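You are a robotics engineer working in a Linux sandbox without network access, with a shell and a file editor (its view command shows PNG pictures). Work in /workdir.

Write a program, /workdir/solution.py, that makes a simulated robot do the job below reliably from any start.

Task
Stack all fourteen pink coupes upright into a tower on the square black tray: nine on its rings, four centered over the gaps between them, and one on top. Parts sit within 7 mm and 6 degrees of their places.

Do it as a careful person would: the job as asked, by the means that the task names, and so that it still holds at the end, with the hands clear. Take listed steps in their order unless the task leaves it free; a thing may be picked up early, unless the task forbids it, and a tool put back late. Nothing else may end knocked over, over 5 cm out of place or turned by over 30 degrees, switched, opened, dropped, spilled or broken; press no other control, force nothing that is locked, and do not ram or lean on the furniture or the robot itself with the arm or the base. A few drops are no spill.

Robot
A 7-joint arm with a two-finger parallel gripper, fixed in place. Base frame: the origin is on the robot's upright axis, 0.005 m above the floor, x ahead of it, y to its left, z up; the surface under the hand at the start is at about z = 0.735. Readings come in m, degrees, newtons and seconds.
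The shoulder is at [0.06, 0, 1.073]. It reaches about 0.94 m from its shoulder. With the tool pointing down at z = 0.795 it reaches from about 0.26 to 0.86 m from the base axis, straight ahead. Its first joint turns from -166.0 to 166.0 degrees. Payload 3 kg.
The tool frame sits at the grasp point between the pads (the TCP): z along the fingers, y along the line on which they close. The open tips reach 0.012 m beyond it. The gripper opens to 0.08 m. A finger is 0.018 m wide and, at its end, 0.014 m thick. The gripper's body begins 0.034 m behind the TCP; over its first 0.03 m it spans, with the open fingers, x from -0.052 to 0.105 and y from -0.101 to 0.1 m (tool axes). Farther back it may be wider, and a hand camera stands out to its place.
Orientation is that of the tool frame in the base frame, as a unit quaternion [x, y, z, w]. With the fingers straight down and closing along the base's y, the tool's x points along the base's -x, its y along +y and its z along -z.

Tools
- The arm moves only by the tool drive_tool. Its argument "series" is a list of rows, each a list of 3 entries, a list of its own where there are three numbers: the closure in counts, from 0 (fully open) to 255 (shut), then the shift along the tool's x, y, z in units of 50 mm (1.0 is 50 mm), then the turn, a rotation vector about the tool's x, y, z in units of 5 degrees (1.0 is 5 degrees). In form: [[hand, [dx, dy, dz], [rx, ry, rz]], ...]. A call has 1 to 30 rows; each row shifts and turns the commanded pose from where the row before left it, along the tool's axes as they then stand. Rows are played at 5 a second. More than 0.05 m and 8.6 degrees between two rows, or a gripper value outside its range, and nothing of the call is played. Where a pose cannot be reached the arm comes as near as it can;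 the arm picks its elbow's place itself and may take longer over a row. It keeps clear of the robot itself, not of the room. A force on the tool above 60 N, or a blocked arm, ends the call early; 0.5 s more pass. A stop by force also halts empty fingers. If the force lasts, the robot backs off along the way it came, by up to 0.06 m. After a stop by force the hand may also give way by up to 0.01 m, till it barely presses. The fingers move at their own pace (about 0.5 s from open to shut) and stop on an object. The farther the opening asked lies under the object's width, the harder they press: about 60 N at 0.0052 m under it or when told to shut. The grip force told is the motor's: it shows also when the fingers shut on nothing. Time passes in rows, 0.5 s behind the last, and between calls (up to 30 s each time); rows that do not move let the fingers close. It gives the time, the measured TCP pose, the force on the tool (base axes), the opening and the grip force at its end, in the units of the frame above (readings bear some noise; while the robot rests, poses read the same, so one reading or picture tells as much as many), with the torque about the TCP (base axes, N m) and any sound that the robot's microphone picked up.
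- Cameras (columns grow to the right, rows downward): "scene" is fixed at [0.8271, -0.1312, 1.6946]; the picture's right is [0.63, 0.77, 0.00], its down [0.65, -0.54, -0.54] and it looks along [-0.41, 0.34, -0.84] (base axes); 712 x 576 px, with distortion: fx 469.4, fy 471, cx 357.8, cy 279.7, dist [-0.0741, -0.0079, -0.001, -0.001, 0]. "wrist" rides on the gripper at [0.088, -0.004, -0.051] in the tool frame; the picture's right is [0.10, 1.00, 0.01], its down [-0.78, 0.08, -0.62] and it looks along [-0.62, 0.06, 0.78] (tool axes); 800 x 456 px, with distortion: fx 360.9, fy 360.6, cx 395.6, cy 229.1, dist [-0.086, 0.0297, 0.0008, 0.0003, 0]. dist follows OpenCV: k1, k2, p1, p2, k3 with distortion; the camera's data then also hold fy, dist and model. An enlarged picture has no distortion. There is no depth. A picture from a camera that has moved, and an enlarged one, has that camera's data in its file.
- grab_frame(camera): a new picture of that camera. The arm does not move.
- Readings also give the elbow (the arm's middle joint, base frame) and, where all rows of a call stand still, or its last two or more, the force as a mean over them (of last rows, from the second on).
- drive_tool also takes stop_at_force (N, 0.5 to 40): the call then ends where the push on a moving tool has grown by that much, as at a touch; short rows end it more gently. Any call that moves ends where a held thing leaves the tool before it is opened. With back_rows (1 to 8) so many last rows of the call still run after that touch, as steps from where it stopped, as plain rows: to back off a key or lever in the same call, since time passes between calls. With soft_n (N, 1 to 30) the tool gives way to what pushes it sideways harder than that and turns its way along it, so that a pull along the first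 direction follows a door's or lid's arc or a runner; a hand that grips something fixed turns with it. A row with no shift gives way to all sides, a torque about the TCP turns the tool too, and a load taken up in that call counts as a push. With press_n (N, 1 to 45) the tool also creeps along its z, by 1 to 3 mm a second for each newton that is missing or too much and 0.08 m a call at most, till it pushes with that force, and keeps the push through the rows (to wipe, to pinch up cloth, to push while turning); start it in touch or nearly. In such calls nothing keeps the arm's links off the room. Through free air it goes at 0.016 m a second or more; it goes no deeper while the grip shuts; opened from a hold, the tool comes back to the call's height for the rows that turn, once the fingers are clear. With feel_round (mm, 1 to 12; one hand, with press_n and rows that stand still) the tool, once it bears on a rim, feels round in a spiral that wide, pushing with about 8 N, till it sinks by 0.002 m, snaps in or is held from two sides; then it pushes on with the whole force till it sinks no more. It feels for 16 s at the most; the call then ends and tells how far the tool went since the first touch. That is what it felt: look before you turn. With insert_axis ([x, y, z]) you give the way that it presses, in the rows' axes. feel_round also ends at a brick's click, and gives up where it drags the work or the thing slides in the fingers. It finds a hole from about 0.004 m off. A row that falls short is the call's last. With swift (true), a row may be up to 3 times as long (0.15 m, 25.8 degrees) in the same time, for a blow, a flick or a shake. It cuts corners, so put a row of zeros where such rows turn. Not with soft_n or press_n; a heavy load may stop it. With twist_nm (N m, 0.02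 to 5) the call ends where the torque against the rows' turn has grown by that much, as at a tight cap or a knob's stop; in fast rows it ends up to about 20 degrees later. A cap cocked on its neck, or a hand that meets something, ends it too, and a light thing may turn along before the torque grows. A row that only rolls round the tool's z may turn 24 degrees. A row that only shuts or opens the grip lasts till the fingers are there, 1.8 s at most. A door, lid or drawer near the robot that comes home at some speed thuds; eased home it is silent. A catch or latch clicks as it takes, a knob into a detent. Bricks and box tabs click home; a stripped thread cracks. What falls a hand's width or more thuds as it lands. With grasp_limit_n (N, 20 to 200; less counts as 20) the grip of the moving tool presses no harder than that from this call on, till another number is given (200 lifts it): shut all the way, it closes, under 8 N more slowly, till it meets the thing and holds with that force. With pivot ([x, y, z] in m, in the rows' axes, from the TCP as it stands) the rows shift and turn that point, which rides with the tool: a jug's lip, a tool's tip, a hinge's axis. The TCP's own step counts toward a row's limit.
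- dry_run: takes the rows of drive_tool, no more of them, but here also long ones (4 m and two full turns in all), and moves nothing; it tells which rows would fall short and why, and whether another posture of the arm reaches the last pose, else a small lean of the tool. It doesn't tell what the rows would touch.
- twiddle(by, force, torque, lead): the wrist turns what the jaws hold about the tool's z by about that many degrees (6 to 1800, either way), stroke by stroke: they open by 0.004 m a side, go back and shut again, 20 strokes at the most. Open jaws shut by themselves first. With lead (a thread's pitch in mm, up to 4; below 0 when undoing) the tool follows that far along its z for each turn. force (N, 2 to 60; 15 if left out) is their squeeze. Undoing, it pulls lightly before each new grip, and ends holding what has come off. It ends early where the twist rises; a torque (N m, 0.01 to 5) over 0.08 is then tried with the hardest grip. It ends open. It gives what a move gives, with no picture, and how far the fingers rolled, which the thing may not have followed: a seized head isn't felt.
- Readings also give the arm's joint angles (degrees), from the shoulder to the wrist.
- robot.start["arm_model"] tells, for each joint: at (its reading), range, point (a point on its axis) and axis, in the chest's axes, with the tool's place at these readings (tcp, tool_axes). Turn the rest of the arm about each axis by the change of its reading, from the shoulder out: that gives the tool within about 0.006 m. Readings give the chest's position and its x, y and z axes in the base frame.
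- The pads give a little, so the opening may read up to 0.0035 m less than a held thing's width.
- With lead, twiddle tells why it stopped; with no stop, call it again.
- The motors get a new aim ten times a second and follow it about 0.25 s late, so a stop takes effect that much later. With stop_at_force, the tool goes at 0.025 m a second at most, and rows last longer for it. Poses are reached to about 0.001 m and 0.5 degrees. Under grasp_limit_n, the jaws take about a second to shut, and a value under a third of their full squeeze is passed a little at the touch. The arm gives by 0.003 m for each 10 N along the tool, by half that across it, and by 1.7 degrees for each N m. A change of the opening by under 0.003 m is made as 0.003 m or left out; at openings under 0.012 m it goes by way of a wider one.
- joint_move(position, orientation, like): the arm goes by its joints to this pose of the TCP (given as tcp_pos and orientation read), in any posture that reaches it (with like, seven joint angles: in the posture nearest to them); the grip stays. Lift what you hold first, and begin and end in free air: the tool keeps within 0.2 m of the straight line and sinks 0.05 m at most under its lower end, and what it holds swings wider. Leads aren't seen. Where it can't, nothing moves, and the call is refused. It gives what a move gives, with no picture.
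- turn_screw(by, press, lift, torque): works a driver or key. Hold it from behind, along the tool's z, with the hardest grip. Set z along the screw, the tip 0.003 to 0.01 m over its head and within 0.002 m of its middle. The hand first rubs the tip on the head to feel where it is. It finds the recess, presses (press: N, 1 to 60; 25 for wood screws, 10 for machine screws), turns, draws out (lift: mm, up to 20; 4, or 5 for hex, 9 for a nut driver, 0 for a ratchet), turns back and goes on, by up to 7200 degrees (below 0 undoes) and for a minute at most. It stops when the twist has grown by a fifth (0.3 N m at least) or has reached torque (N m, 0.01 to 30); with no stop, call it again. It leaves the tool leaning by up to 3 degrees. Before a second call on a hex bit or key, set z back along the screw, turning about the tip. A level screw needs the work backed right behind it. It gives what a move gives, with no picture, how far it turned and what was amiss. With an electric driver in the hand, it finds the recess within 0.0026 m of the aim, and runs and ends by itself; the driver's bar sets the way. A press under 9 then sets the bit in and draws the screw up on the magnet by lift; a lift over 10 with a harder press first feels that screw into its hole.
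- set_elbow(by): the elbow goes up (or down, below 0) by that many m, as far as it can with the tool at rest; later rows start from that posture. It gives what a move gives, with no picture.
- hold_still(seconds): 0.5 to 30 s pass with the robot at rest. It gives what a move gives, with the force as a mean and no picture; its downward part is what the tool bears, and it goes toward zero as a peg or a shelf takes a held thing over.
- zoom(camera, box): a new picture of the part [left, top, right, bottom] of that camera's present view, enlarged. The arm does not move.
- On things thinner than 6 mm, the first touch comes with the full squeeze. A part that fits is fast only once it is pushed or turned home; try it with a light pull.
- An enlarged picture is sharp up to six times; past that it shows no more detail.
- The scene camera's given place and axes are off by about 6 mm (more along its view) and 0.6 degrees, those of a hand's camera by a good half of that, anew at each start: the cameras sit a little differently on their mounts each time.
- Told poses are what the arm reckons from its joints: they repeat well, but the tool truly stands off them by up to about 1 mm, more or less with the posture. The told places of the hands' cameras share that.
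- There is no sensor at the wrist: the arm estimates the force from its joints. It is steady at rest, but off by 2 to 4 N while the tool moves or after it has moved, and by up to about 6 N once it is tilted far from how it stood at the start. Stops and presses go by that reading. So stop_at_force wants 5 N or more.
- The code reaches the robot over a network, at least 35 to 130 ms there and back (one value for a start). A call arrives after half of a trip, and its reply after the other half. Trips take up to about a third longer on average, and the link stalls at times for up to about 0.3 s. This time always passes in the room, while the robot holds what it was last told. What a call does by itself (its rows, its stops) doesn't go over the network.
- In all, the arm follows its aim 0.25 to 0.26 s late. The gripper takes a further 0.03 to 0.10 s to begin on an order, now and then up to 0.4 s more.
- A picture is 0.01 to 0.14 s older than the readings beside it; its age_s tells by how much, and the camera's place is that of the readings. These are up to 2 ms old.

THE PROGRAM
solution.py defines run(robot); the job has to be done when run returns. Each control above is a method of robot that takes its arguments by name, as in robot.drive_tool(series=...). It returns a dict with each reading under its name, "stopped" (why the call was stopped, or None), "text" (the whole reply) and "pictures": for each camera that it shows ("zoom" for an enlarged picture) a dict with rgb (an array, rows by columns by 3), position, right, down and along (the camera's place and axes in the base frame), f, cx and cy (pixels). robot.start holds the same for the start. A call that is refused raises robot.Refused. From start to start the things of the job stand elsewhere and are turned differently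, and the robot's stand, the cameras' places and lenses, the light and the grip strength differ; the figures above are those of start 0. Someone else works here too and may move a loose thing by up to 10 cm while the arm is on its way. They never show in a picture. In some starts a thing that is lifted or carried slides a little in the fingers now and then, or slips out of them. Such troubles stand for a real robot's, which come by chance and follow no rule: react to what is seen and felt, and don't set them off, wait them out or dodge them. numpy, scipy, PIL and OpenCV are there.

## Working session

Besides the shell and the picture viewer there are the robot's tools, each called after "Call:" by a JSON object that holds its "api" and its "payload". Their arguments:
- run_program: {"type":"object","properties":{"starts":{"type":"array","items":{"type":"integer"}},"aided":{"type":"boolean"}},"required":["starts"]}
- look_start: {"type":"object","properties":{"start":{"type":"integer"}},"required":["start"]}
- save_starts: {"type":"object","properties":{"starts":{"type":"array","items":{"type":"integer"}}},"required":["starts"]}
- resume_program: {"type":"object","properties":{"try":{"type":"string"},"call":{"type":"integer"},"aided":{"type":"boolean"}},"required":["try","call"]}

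Start 0 reads:
time_s: 0.0
tcp_pos: [0.4674, 0.129, 1.0482]
orientation: [0.0, 1.0, 0.0, 0.0]
ft_force: [0.0, 0.0, 0.0]
ft_torque: [0.0, 0.0, 0.0]
opening: 0.08
gripper_force: 0.1
joint angles: [17.0, -19.3, 0.6, 142.7, 0.2, 56.5, 17.4]
elbow: [0.0349, -0.0072, 1.399]
chest position: [0.0001, -0.0, 1.0729]
chest axes: [[1.0, 0.0, 0.0], [0.0, 1.0, 0.0], [0.0, 0.0, 1.0]]
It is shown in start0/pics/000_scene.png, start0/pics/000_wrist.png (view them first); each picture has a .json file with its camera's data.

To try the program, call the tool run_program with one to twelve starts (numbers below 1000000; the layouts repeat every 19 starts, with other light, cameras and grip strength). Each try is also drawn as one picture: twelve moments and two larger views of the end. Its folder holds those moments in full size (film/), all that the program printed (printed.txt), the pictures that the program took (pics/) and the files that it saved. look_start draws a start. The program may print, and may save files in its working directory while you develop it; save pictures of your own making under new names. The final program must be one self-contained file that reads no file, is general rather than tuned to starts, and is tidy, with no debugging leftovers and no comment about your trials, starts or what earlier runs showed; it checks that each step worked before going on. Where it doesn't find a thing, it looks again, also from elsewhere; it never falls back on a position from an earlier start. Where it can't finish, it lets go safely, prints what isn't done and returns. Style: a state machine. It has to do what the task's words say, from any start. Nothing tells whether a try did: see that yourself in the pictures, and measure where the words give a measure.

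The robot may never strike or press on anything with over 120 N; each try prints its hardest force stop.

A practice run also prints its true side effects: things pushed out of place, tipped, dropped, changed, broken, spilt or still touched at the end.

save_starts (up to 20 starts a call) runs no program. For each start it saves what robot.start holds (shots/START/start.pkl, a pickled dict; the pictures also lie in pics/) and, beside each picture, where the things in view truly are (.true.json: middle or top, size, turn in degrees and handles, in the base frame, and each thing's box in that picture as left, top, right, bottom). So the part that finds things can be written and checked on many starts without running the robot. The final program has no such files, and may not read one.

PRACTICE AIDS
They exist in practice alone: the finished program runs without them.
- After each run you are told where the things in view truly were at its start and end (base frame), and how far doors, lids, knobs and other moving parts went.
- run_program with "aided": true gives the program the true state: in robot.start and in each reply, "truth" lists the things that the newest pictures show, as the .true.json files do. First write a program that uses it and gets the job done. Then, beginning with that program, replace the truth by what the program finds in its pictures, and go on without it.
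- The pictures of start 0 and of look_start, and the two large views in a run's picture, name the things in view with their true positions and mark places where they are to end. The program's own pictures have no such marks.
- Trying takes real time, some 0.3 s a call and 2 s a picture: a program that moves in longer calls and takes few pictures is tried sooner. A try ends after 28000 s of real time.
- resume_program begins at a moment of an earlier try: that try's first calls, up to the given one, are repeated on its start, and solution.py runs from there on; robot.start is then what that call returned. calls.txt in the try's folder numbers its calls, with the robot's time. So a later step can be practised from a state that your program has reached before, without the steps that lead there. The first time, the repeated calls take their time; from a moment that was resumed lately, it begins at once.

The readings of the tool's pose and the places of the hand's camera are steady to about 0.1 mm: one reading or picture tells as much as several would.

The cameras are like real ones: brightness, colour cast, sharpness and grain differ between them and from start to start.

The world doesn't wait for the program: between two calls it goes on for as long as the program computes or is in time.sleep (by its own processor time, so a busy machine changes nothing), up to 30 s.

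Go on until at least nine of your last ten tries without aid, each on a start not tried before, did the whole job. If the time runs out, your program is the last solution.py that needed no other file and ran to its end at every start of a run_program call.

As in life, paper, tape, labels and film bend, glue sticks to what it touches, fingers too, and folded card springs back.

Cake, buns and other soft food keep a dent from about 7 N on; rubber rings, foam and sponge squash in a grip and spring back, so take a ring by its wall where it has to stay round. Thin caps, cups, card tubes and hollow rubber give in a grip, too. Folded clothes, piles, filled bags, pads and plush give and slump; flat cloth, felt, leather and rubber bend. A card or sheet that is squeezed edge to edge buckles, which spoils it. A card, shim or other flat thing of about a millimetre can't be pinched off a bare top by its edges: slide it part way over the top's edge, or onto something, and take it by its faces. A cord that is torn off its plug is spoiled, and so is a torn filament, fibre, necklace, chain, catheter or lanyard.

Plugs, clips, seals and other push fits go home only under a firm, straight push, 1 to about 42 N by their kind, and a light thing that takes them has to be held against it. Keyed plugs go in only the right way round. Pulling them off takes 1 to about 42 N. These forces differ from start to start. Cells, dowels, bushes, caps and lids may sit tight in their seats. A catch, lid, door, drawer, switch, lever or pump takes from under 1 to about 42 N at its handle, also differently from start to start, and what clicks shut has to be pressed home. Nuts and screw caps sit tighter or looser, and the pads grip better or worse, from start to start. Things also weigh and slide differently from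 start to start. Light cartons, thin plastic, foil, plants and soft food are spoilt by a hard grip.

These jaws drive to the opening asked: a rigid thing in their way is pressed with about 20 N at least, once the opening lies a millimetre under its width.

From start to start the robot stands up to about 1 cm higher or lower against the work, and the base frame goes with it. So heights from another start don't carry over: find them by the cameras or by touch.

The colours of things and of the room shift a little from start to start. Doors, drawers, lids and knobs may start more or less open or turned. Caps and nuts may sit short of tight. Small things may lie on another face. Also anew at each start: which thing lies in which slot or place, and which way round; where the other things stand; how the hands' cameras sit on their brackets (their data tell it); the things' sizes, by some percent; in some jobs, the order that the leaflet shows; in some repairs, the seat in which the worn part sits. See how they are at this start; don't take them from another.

```bash
cd /workdir; ls -laR . | head -50; cat start0/pics/*.json; nproc; free -g; python3 -c "import numpy, scipy, cv2, sys; print(numpy.__version__, scipy.__version__, cv2.__version__, sys.version)"
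```

```text
.:
total 16
drwxr-xr-x  4 agent agent 4096 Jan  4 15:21 .
drwxr-xr-x 22 root  root  4096 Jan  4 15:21 ..
drwxr-xr-x  2 agent agent 4096 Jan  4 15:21 pics
drwxr-xr-x  3 agent agent 4096 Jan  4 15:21 start0

./pics:
total 8
drwxr-xr-x 2 agent agent 4096 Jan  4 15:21 .
drwxr-xr-x 4 agent agent 4096 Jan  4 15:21 ..

./start0:
total 12
drwxr-xr-x 3 agent agent 4096 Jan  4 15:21 .
drwxr-xr-x 4 agent agent 4096 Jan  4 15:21 ..
drwxr-xr-x 2 agent agent 4096 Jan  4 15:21 pics

./start0/pics:
total 1148
drwxr-xr-x 2 agent agent   4096 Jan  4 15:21 .
drwxr-xr-x 3 agent agent   4096 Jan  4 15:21 ..
-rw-r--r-- 1 agent agent    275 Jan  1  1970 000_scene.json
-rw-r--r-- 1 agent agent 600322 Jan  1  1970 000_scene.png
-rw-r--r-- 1 agent agent    276 Jan  1  1970 000_wrist.json
-rw-r--r-- 1 agent agent 553540 Jan  1  1970 000_wrist.png
{"position": [0.8271, -0.1312, 1.6946], "right": [0.6344, 0.773, 0.0], "down": [0.6522, -0.5353, -0.5367], "along": [-0.4149, 0.3405, -0.8438], "f": 469.4, "cx": 357.8, "cy": 279.7, "fy": 471.0, "dist": [-0.0741, -0.0079, -0.001, -0.001, 0], "model": "radial", "age_s": 0.07}{"position": [0.3798, 0.1248, 1.0991], "right": [-0.1003, 0.9949, -0.0063], "down": [0.7785, 0.0824, 0.6224], "along": [0.6197, 0.0575, -0.7827], "f": 360.9, "cx": 395.6, "cy": 229.1, "fy": 360.6, "dist": [-0.086, 0.0297, 0.0008, 0.0003, 0], "model": "radial", "age_s": 0.089}2
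               total        used        free      shared  buff/cache   available
Mem:               3           0           3           0           0           3
Swap:              0           0           0
2.3.5 1.16.1 4.12.0 3.13.15 (main, Aug  5 2026, 12:25:43) [GCC 15.3.0]
```

View /workdir/start0/pics/000_scene.png

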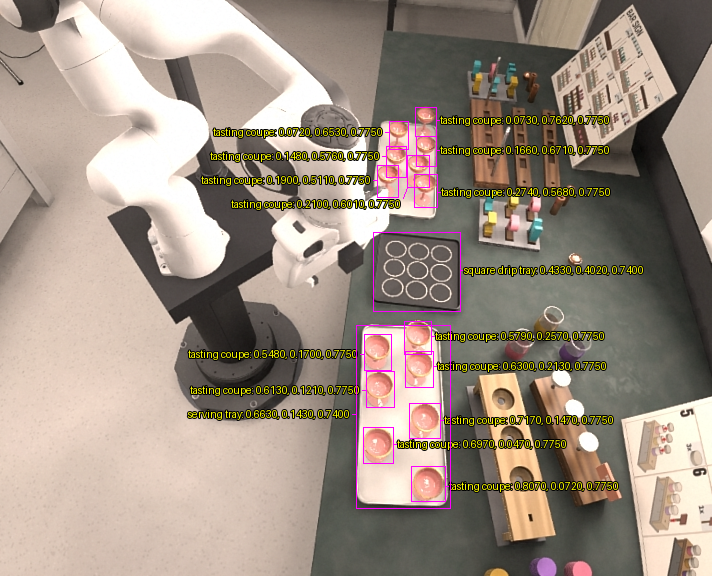

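View /workdir/start0/pics/000_wrist.png

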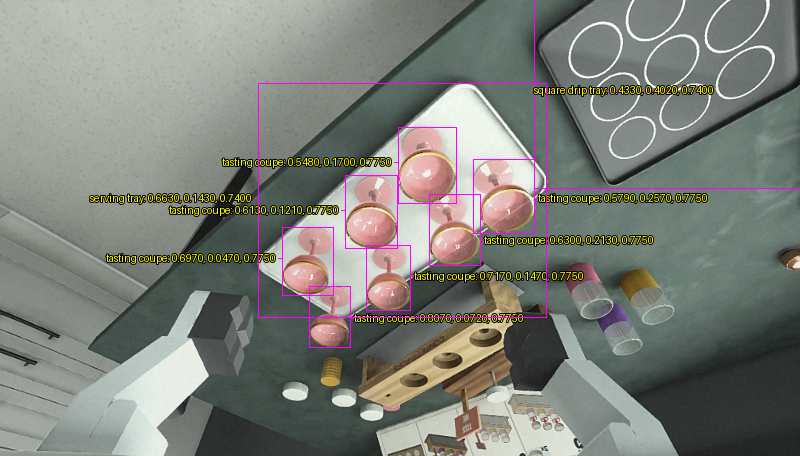

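Call:
{"api": "save_starts", "payload": {"starts": [0,1,2,3,4,5,6,7,8,9,10,11,12,13,14,15,16,17,18,19]}}

```text
shots/0: start.pkl, pics/000_scene.true.json, pics/000_wrist.true.json
shots/1: start.pkl, pics/000_scene.true.json, pics/000_wrist.true.json
shots/2: start.pkl, pics/000_scene.true.json, pics/000_wrist.true.json
shots/3: start.pkl, pics/000_scene.true.json, pics/000_wrist.true.json
shots/4: start.pkl, pics/000_scene.true.json, pics/000_wrist.true.json
shots/5: start.pkl, pics/000_scene.true.json, pics/000_wrist.true.json
shots/6: start.pkl, pics/000_scene.true.json, pics/000_wrist.true.json
shots/7: start.pkl, pics/000_scene.true.json, pics/000_wrist.true.json
shots/8: start.pkl, pics/000_scene.true.json, pics/000_wrist.true.json
shots/9: start.pkl, pics/000_scene.true.json, pics/000_wrist.true.json
shots/10: start.pkl, pics/000_scene.true.json, pics/000_wrist.true.json
shots/11: start.pkl, pics/000_scene.true.json, pics/000_wrist.true.json
shots/12: start.pkl, pics/000_scene.true.json, pics/000_wrist.true.json
shots/13: start.pkl, pics/000_scene.true.json, pics/000_wrist.true.json
shots/14: start.pkl, pics/000_scene.true.json, pics/000_wrist.true.json
shots/15: start.pkl, pics/000_scene.true.json, pics/000_wrist.true.json
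shots/16: start.pkl, pics/000_scene.true.json, pics/000_wrist.true.json
shots/17: start.pkl, pics/000_scene.true.json, pics/000_wrist.true.json
shots/18: start.pkl, pics/000_scene.true.json, pics/000_wrist.true.json
shots/19: start.pkl, pics/000_scene.true.json, pics/000_wrist.true.json
```

```bash
cd /workdir; ls -R shots/0; cat shots/0/pics/000_scene.true.json; echo; python3 -c "
import pickle
d=pickle.load(open('shots/0/start.pkl','rb'))
for k,v in d.items():
    if k!='pictures': print(k,':',v)
for k,v in d['pictures'].items():
    print(k,{a:(b if a!='rgb' else b.shape) for a,b in v.items()})
"
```

```text
shots/0:
pics
start.pkl

shots/0/pics:
000_scene.json
000_scene.png
000_scene.true.json
000_wrist.json
000_wrist.png
000_wrist.true.json
{"time_s": 0.0, "things": [{"name": "square drip tray", "centre": [0.433, 0.402, 0.74], "size": [0.206, 0.206, 0.011], "yaw": -46.0, "tilt": 0, "foot_top_z": [0.735, 0.746], "box": [373, 232, 460, 311]}, {"name": "tasting coupe", "centre": [0.073, 0.762, 0.775], "size": [0.054, 0.054, 0.07], "yaw": 119.0, "tilt": 0, "foot_top_z": [0.74, 0.81], "box": [415, 107, 436, 136]}, {"name": "tasting coupe", "centre": [0.072, 0.653, 0.775], "size": [0.054, 0.054, 0.07], "yaw": -164.0, "tilt": 0, "foot_top_z": [0.74, 0.81], "box": [389, 121, 408, 149]}, {"name": "tasting coupe", "centre": [0.166, 0.671, 0.775], "size": [0.054, 0.054, 0.07], "yaw": 57.0, "tilt": 0, "foot_top_z": [0.74, 0.81], "box": [416, 136, 436, 166]}, {"name": "tasting coupe", "centre": [0.148, 0.576, 0.775], "size": [0.054, 0.054, 0.07], "yaw": 163.0, "tilt": 0, "foot_top_z": [0.74, 0.81], "box": [386, 146, 406, 177]}, {"name": "tasting coupe", "centre": [0.21, 0.601, 0.775], "size": [0.054, 0.054, 0.07], "yaw": -144.0, "tilt": 0, "foot_top_z": [0.74, 0.81], "box": [407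, 155, 429, 187]}, {"name": "tasting coupe", "centre": [0.19, 0.511, 0.775], "size": [0.054, 0.054, 0.07], "yaw": 113.0, "tilt": 0, "foot_top_z": [0.74, 0.81], "box": [377, 165, 398, 197]}, {"name": "tasting coupe", "centre": [0.274, 0.568, 0.775], "size": [0.054, 0.054, 0.07], "yaw": 148.0, "tilt": 0, "foot_top_z": [0.74, 0.81], "box": [414, 174, 437, 207]}, {"name": "tasting coupe", "centre": [0.579, 0.257, 0.775], "size": [0.054, 0.054, 0.07], "yaw": 49.0, "tilt": 0, "foot_top_z": [0.74, 0.81], "box": [404, 321, 431, 354]}, {"name": "tasting coupe", "centre": [0.548, 0.17, 0.775], "size": [0.054, 0.054, 0.07], "yaw": 93.0, "tilt": 0, "foot_top_z": [0.74, 0.81], "box": [364, 334, 391, 370]}, {"name": "tasting coupe", "centre": [0.63, 0.213, 0.775], "size": [0.054, 0.054, 0.07], "yaw": 73.0, "tilt": 0, "foot_top_z": [0.74, 0.81], "box": [405, 351, 433, 387]}, {"name": "tasting coupe", "centre": [0.613, 0.121, 0.775], "size": [0.054, 0.054, 0.07], "yaw": 26.0, "tilt": 0, "foot_top_z": [0.74, 0.81], "box": [366, 371, 394, 407]}, {"name": "tasting coupe", "centre": [0.717, 0.147, 0.775], "size": [0.054, 0.054, 0.07], "yaw": -32.0, "tilt": 0, "foot_top_z": [0.74, 0.81], "box": [409, 403, 440, 438]}, {"name": "tasting coupe", "centre": [0.697, 0.047, 0.775], "size": [0.054, 0.054, 0.07], "yaw": 38.0, "tilt": 0, "foot_top_z": [0.74, 0.81], "box": [363, 427, 393, 463]}, {"name": "tasting coupe", "centre": [0.807, 0.072, 0.775], "size": [0.054, 0.054, 0.07], "yaw": -156.0, "tilt": 0, "foot_top_z": [0.74, 0.81], "box": [411, 466, 445, 501]}, {"name": "serving tray", "centre": [0.663, 0.143, 0.74], "size": [0.373, 0.172, 0.012], "yaw": -41.0, "tilt": 0, "foot_top_z": [0.735, 0.746], "box": [356, 325, 450, 508]}]}
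stopped : None
text : time_s: 0.0
tcp_pos: [0.4674, 0.129, 1.0482]
orientation: [0.0, 1.0, 0.0, 0.0]
ft_force: [0.0, 0.0, 0.0]
ft_torque: [0.0, 0.0, 0.0]
opening: 0.08
gripper_force: 0.1
joint angles: [17.0, -19.3, 0.6, 142.7, 0.2, 56.5, 17.4]
elbow: [0.0349, -0.0072, 1.399]
chest position: [0.0001, -0.0, 1.0729]
chest axes: [[1.0, 0.0, 0.0], [0.0, 1.0, 0.0], [0.0, 0.0, 1.0]]
time_s : 0.0
tcp_pos : [0.4674, 0.129, 1.0482]
orientation : [0.0, 1.0, 0.0, 0.0]
ft_force : [0.0, 0.0, 0.0]
ft_torque : [0.0, 0.0, 0.0]
opening : 0.08
gripper_force : 0.1
joint angles : [17.0, -19.3, 0.6, 142.7, 0.2, 56.5, 17.4]
elbow : [0.0349, -0.0072, 1.399]
chest position : [0.0001, -0.0, 1.0729]
chest axes : [[1.0, 0.0, 0.0], [0.0, 1.0, 0.0], [0.0, 0.0, 1.0]]
arm_model : {'at': [17.01, -19.26, 0.55, 142.74, 0.19, 56.54, 17.4], 'range': [[-164.0, 164.0], [-99.0, 99.0], [-164.0, 164.0], [6.0, 174.0], [-164.0, 164.0], [-33.0, 179.0], [-209.0, 119.0]], 'point': [[0.06, 0.0, 0.0], [0.06, 0.0, 0.0], [-0.0397, -0.0305, 0.2983], [0.0346, -0.0069, 0.3255], [0.3835, 0.1028, 0.1825], [0.3835, 0.1028, 0.1825], [0.4674, 0.1291, 0.0754]], 'axis': [[0.0, 0.0, 1.0], [-0.2925, 0.9563, 0.0], [-0.3154, -0.0965, 0.944], [-0.3011, 0.9536, -0.0032], [0.7958, 0.2495, -0.5517], [-0.2994, 0.9541, -0.0005], [-0.0002, -0.0006, -1.0]], 'slides': [False, False, False, False, False, False, False], 'tcp': [0.4674, 0.129, -0.0246], 'tool_axes': [[-1.0, -0.0005, 0.0002], [-0.0005, 1.0, -0.0006], [-0.0002, -0.0006, -1.0]]}
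scene {'position': array([ 0.8271, -0.1312,  1.6946]), 'right': array([0.6344, 0.773 , 0.    ]), 'down': array([ 0.6522, -0.5353, -0.5367]), 'along': array([-0.4149,  0.3405, -0.8438]), 'f': 469.4, 'cx': 357.8, 'cy': 279.7, 'fy': 471.0, 'dist': array([-0.0741, -0.0079, -0.001 , -0.001 ,  0.    ]), 'model': 'radial', 'age_s': 0.07, 'rgb': (576, 712, 3)}
wrist {'position': array([0.3798, 0.1248, 1.0991]), 'right': array([-0.1003,  0.9949, -0.0063]), 'down': array([0.7785, 0.0824, 0.6224]), 'along': array([ 0.6197,  0.0575, -0.7827]), 'f': 360.9, 'cx': 395.6, 'cy': 229.1, 'fy': 360.6, 'dist': array([-0.086 ,  0.0297,  0.0008,  0.0003,  0.    ]), 'model': 'radial', 'age_s': 0.089, 'rgb': (456, 800, 3)}
```

```bash
cd /workdir; mkdir -p dev; cat > dev/ov.py <<'E'
import pickle, json, numpy as np, cv2
ims=[];ws=[]
for s in range(20):
    d=pickle.load(open(f'shots/{s}/start.pkl','rb'))
    th={}
    for c in ('scene','wrist'):
        for t in json.load(open(f'shots/{s}/pics/000_{c}.true.json'))['things']:
            th[(t['name'],tuple(t['centre']))]=t
    th=list(th.values())
    cs=[t for t in th if t['name']=='tasting coupe']
    P=np.array([t['centre'] for t in cs])
    D=np.linalg.norm(P[:,None]-P[None],axis=2)+np.eye(len(P))
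    r=np.hypot(P[:,0],P[:,1])
    print(s,d['tcp_pos'],len(cs),cs[0]['size'],cs[0]['foot_top_z'],set(t['tilt'] for t in cs),'mind %.3f'%D.min(),'r %.2f %.2f'%(r.min(),r.max()), 'az %.0f %.0f'%(np.degrees(np.arctan2(P[:,1],P[:,0])).min(),np.degrees(np.arctan2(P[:,1],P[:,0])).max()), d['pictures']['scene']['position'],d['pictures']['scene']['rgb'].shape,d['pictures']['wrist']['rgb'].shape,d['pictures']['wrist']['f'])
    for t in th:
        if t['name']!='tasting coupe': print('     ',t['name'],t['centre'],t['size'],t['yaw'],t['foot_top_z'])
    ims.append(cv2.resize(d['pictures']['scene']['rgb'],(712,576)));ws.append(cv2.resize(d['pictures']['wrist']['rgb'],(800,456)))
for k in range(4):
    a=ims[k*6:k*6+6]
    while len(a)<6:a.append(a[0]*0)
    cv2.imwrite(f'dev/sc{k}.png',np.vstack([np.hstack(a[:3]),np.hstack(a[3:])])[...,::-1])
    a=ws[k*6:k*6+6]
    while len(a)<6:a.append(a[0]*0)
    cv2.imwrite(f'dev/wr{k}.png',np.vstack([np.hstack(a[:2]),np.hstack(a[2:4]),np.hstack(a[4:])])[...,::-1])
E
python3 dev/ov.py
```

```text
0 [0.4674, 0.129, 1.0482] 14 [0.054, 0.054, 0.07] [0.74, 0.81] {0} mind 0.067 r 0.55 0.81 az 4 85 [ 0.8271 -0.1312  1.6946] (576, 712, 3) (456, 800, 3) 360.9
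      square drip tray [0.433, 0.402, 0.74] [0.206, 0.206, 0.011] -46.0 [0.735, 0.746]
      serving tray [0.663, 0.143, 0.74] [0.373, 0.172, 0.012] -41.0 [0.735, 0.746]
1 [0.3689, 0.4177, 1.043] 14 [0.06, 0.06, 0.078] [0.744, 0.822] {0} mind 0.074 r 0.54 0.85 az -1 82 [ 0.3582 -0.6717  1.8849] (576, 712, 3) (456, 800, 3) 381.9
      square drip tray [0.455, 0.335, 0.745] [0.229, 0.229, 0.012] -30.0 [0.739, 0.751]
      gold z letter [0.473, 0.568, 0.774] [0.04, 0.018, 0.059] -83.0 [0.745, 0.804]
2 [0.3815, 0.2174, 1.0528] 14 [0.058, 0.058, 0.075] [0.748, 0.823] {0} mind 0.071 r 0.50 0.74 az -5 79 [0.0839 0.9593 1.541 ] (576, 712, 3) (456, 800, 3) 328.3
      square drip tray [0.48, 0.322, 0.749] [0.219, 0.219, 0.012] -66.0 [0.743, 0.755]
      pink tube [0.689, 0.288, 0.779] [0.045, 0.045, 0.072] -11.0 [0.743, 0.815]
3 [0.3896, 0.1296, 1.0712] 14 [0.061, 0.061, 0.079] [0.741, 0.82] {0} mind 0.073 r 0.49 0.75 az 1 92 [-0.0831  0.8144  1.673 ] (576, 712, 3) (456, 800, 3) 364.6
      square drip tray [0.33, 0.365, 0.742] [0.231, 0.231, 0.013] -50.0 [0.736, 0.748]
      serving tray [0.555, 0.111, 0.742] [0.352, 0.165, 0.012] -55.0 [0.736, 0.748]
4 [0.4824, 0.0345, 1.0155] 14 [0.054, 0.054, 0.07] [0.737, 0.807] {0} mind 0.069 r 0.52 0.80 az 5 86 [-0.2303  0.7212  1.6402] (576, 712, 3) (456, 800, 3) 363.9
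      square drip tray [0.362, 0.423, 0.737] [0.206, 0.206, 0.011] -65.0 [0.731, 0.743]
      serving tray [0.576, 0.166, 0.738] [0.369, 0.161, 0.012] -51.0 [0.731, 0.744]
5 [0.4222, 0.0512, 1.0385] 14 [0.06, 0.06, 0.077] [0.752, 0.829] {0} mind 0.072 r 0.53 0.77 az 6 81 [-0.4383  0.4411  1.4705] (576, 712, 3) (456, 800, 3) 311.8
      square drip tray [0.392, 0.353, 0.753] [0.226, 0.226, 0.012] -43.0 [0.747, 0.759]
      serving tray [0.625, 0.136, 0.753] [0.34, 0.167, 0.012] -39.0 [0.747, 0.758]
6 [0.4818, -0.0615, 1.0201] 14 [0.059, 0.059, 0.077] [0.752, 0.829] {0} mind 0.071 r 0.55 0.82 az 2 77 [0.2161 1.0404 1.5142] (576, 712, 3) (456, 800, 3) 331.2
      square drip tray [0.466, 0.355, 0.753] [0.225, 0.225, 0.012] -48.0 [0.747, 0.759]
      serving tray [0.707, 0.121, 0.753] [0.363, 0.154, 0.012] -54.0 [0.747, 0.759]
7 [0.4221, 0.3552, 0.9837] 14 [0.058, 0.058, 0.075] [0.74, 0.815] {0} mind 0.071 r 0.53 0.74 az -2 81 [ 0.4658 -0.5892  1.3802] (576, 712, 3) (456, 800, 3) 377.6
      square drip tray [0.413, 0.348, 0.741] [0.22, 0.22, 0.012] -41.0 [0.735, 0.747]
      pink tube [0.615, 0.4, 0.772] [0.046, 0.046, 0.073] -46.0 [0.735, 0.808]
8 [0.2684, 0.3022, 0.9959] 14 [0.055, 0.055, 0.071] [0.747, 0.818] {0} mind 0.069 r 0.65 0.85 az 14 78 [1.0319 0.3559 1.6454] (576, 712, 3) (456, 800, 3) 297.9
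      square drip tray [0.494, 0.509, 0.748] [0.208, 0.208, 0.011] -38.0 [0.742, 0.754]
      serving tray [0.251, 0.674, 0.748] [0.338, 0.162, 0.011] -38.0 [0.742, 0.753]
9 [0.359, 0.4293, 1.045] 14 [0.059, 0.059, 0.076] [0.738, 0.814] {0} mind 0.072 r 0.66 0.85 az 5 75 [0.2514 0.9834 1.6484] (576, 712, 3) (456, 800, 3) 345.6
      square drip tray [0.522, 0.433, 0.739] [0.223, 0.223, 0.012] -57.0 [0.733, 0.745]
      serving tray [0.304, 0.699, 0.739] [0.349, 0.152, 0.012] -47.0 [0.733, 0.745]
10 [0.4078, 0.1102, 1.0236] 14 [0.055, 0.055, 0.071] [0.74, 0.811] {0} mind 0.074 r 0.67 0.86 az 14 84 [ 0.9001 -0.1087  1.5259] (576, 712, 3) (456, 800, 3) 349.1
      square drip tray [0.473, 0.509, 0.74] [0.208, 0.208, 0.011] -61.0 [0.735, 0.746]
      serving tray [0.688, 0.265, 0.741] [0.345, 0.166, 0.013] -54.0 [0.735, 0.747]
11 [0.392, 0.3996, 0.9945] 14 [0.056, 0.056, 0.072] [0.738, 0.811] {0} mind 0.067 r 0.58 0.78 az -1 80 [0.2761 0.9876 1.6265] (576, 712, 3) (456, 800, 3) 304.0
      square drip tray [0.444, 0.344, 0.739] [0.212, 0.212, 0.012] -52.0 [0.734, 0.745]
      gold z letter [0.508, 0.579, 0.768] [0.039, 0.018, 0.057] -36.0 [0.739, 0.797]
12 [0.2047, 0.3542, 0.9866] 14 [0.06, 0.06, 0.078] [0.75, 0.829] {0} mind 0.072 r 0.66 0.87 az 6 77 [ 0.7665 -0.1126  1.6686] (576, 712, 3) (456, 800, 3) 323.6
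      square drip tray [0.465, 0.449, 0.751] [0.229, 0.229, 0.013] -53.0 [0.745, 0.758]
      serving tray [0.277, 0.718, 0.751] [0.33, 0.155, 0.012] -44.0 [0.745, 0.757]
13 [0.3749, 0.1394, 1.054] 14 [0.062, 0.062, 0.08] [0.753, 0.832] {0} mind 0.078 r 0.51 0.77 az -8 81 [ 1.0384 -0.2697  1.9724] (576, 712, 3) (456, 800, 3) 396.9
      square drip tray [0.414, 0.295, 0.754] [0.234, 0.234, 0.013] -55.0 [0.748, 0.761]
      pink tube [0.626, 0.316, 0.785] [0.047, 0.047, 0.075] 8.0 [0.748, 0.823]
14 [0.2796, 0.3193, 0.9886] 14 [0.062, 0.062, 0.08] [0.752, 0.832] {0} mind 0.072 r 0.65 0.85 az 8 83 [0.314  1.0457 1.6821] (576, 712, 3) (456, 800, 3) 311.5
      square drip tray [0.491, 0.477, 0.754] [0.234, 0.234, 0.013] -31.0 [0.747, 0.76]
15 [0.3757, 0.2935, 1.0581] 14 [0.061, 0.061, 0.079] [0.744, 0.824] {0} mind 0.077 r 0.54 0.85 az 0 76 [ 1.0281 -0.0431  1.6591] (576, 712, 3) (456, 800, 3) 351.8
      square drip tray [0.542, 0.353, 0.745] [0.233, 0.233, 0.013] -54.0 [0.739, 0.752]
      gold z letter [0.525, 0.574, 0.776] [0.042, 0.019, 0.062] -47.0 [0.745, 0.808]
16 [0.225, 0.4308, 0.9876] 14 [0.056, 0.056, 0.072] [0.745, 0.817] {0} mind 0.068 r 0.51 0.75 az 6 88 [0.1683 0.8425 1.7216] (576, 712, 3) (456, 800, 3) 319.8
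      square drip tray [0.362, 0.358, 0.745] [0.212, 0.212, 0.012] -61.0 [0.74, 0.751]
      gold z letter [0.368, 0.591, 0.772] [0.037, 0.017, 0.055] -68.0 [0.745, 0.8]
17 [0.4449, 0.0421, 0.9918] 14 [0.059, 0.059, 0.077] [0.752, 0.829] {0} mind 0.074 r 0.53 0.72 az 2 83 [ 0.7792 -0.0528  1.6848] (576, 712, 3) (456, 800, 3) 334.8
      square drip tray [0.394, 0.352, 0.753] [0.225, 0.225, 0.012] -41.0 [0.747, 0.759]
      serving tray [0.601, 0.122, 0.753] [0.325, 0.148, 0.012] -40.0 [0.747, 0.759]
18 [0.4598, 0.0719, 1.0423] 14 [0.054, 0.054, 0.069] [0.746, 0.815] {0} mind 0.067 r 0.57 0.86 az 8 79 [-0.3534  0.6114  1.4757] (576, 712, 3) (456, 800, 3) 382.3
      square drip tray [0.471, 0.378, 0.747] [0.203, 0.203, 0.011] -44.0 [0.741, 0.752]
      serving tray [0.737, 0.186, 0.747] [0.361, 0.16, 0.012] -41.0 [0.741, 0.753]
19 [0.4147, 0.3281, 1.0698] 14 [0.054, 0.054, 0.07] [0.74, 0.81] {0} mind 0.067 r 0.55 0.81 az 4 85 [-0.3742  0.533   1.6099] (576, 712, 3) (456, 800, 3) 402.4
      square drip tray [0.433, 0.402, 0.74] [0.206, 0.206, 0.011] -46.0 [0.735, 0.746]
      gold z letter [0.459, 0.623, 0.772] [0.042, 0.019, 0.062] -48.0 [0.741, 0.803]
```

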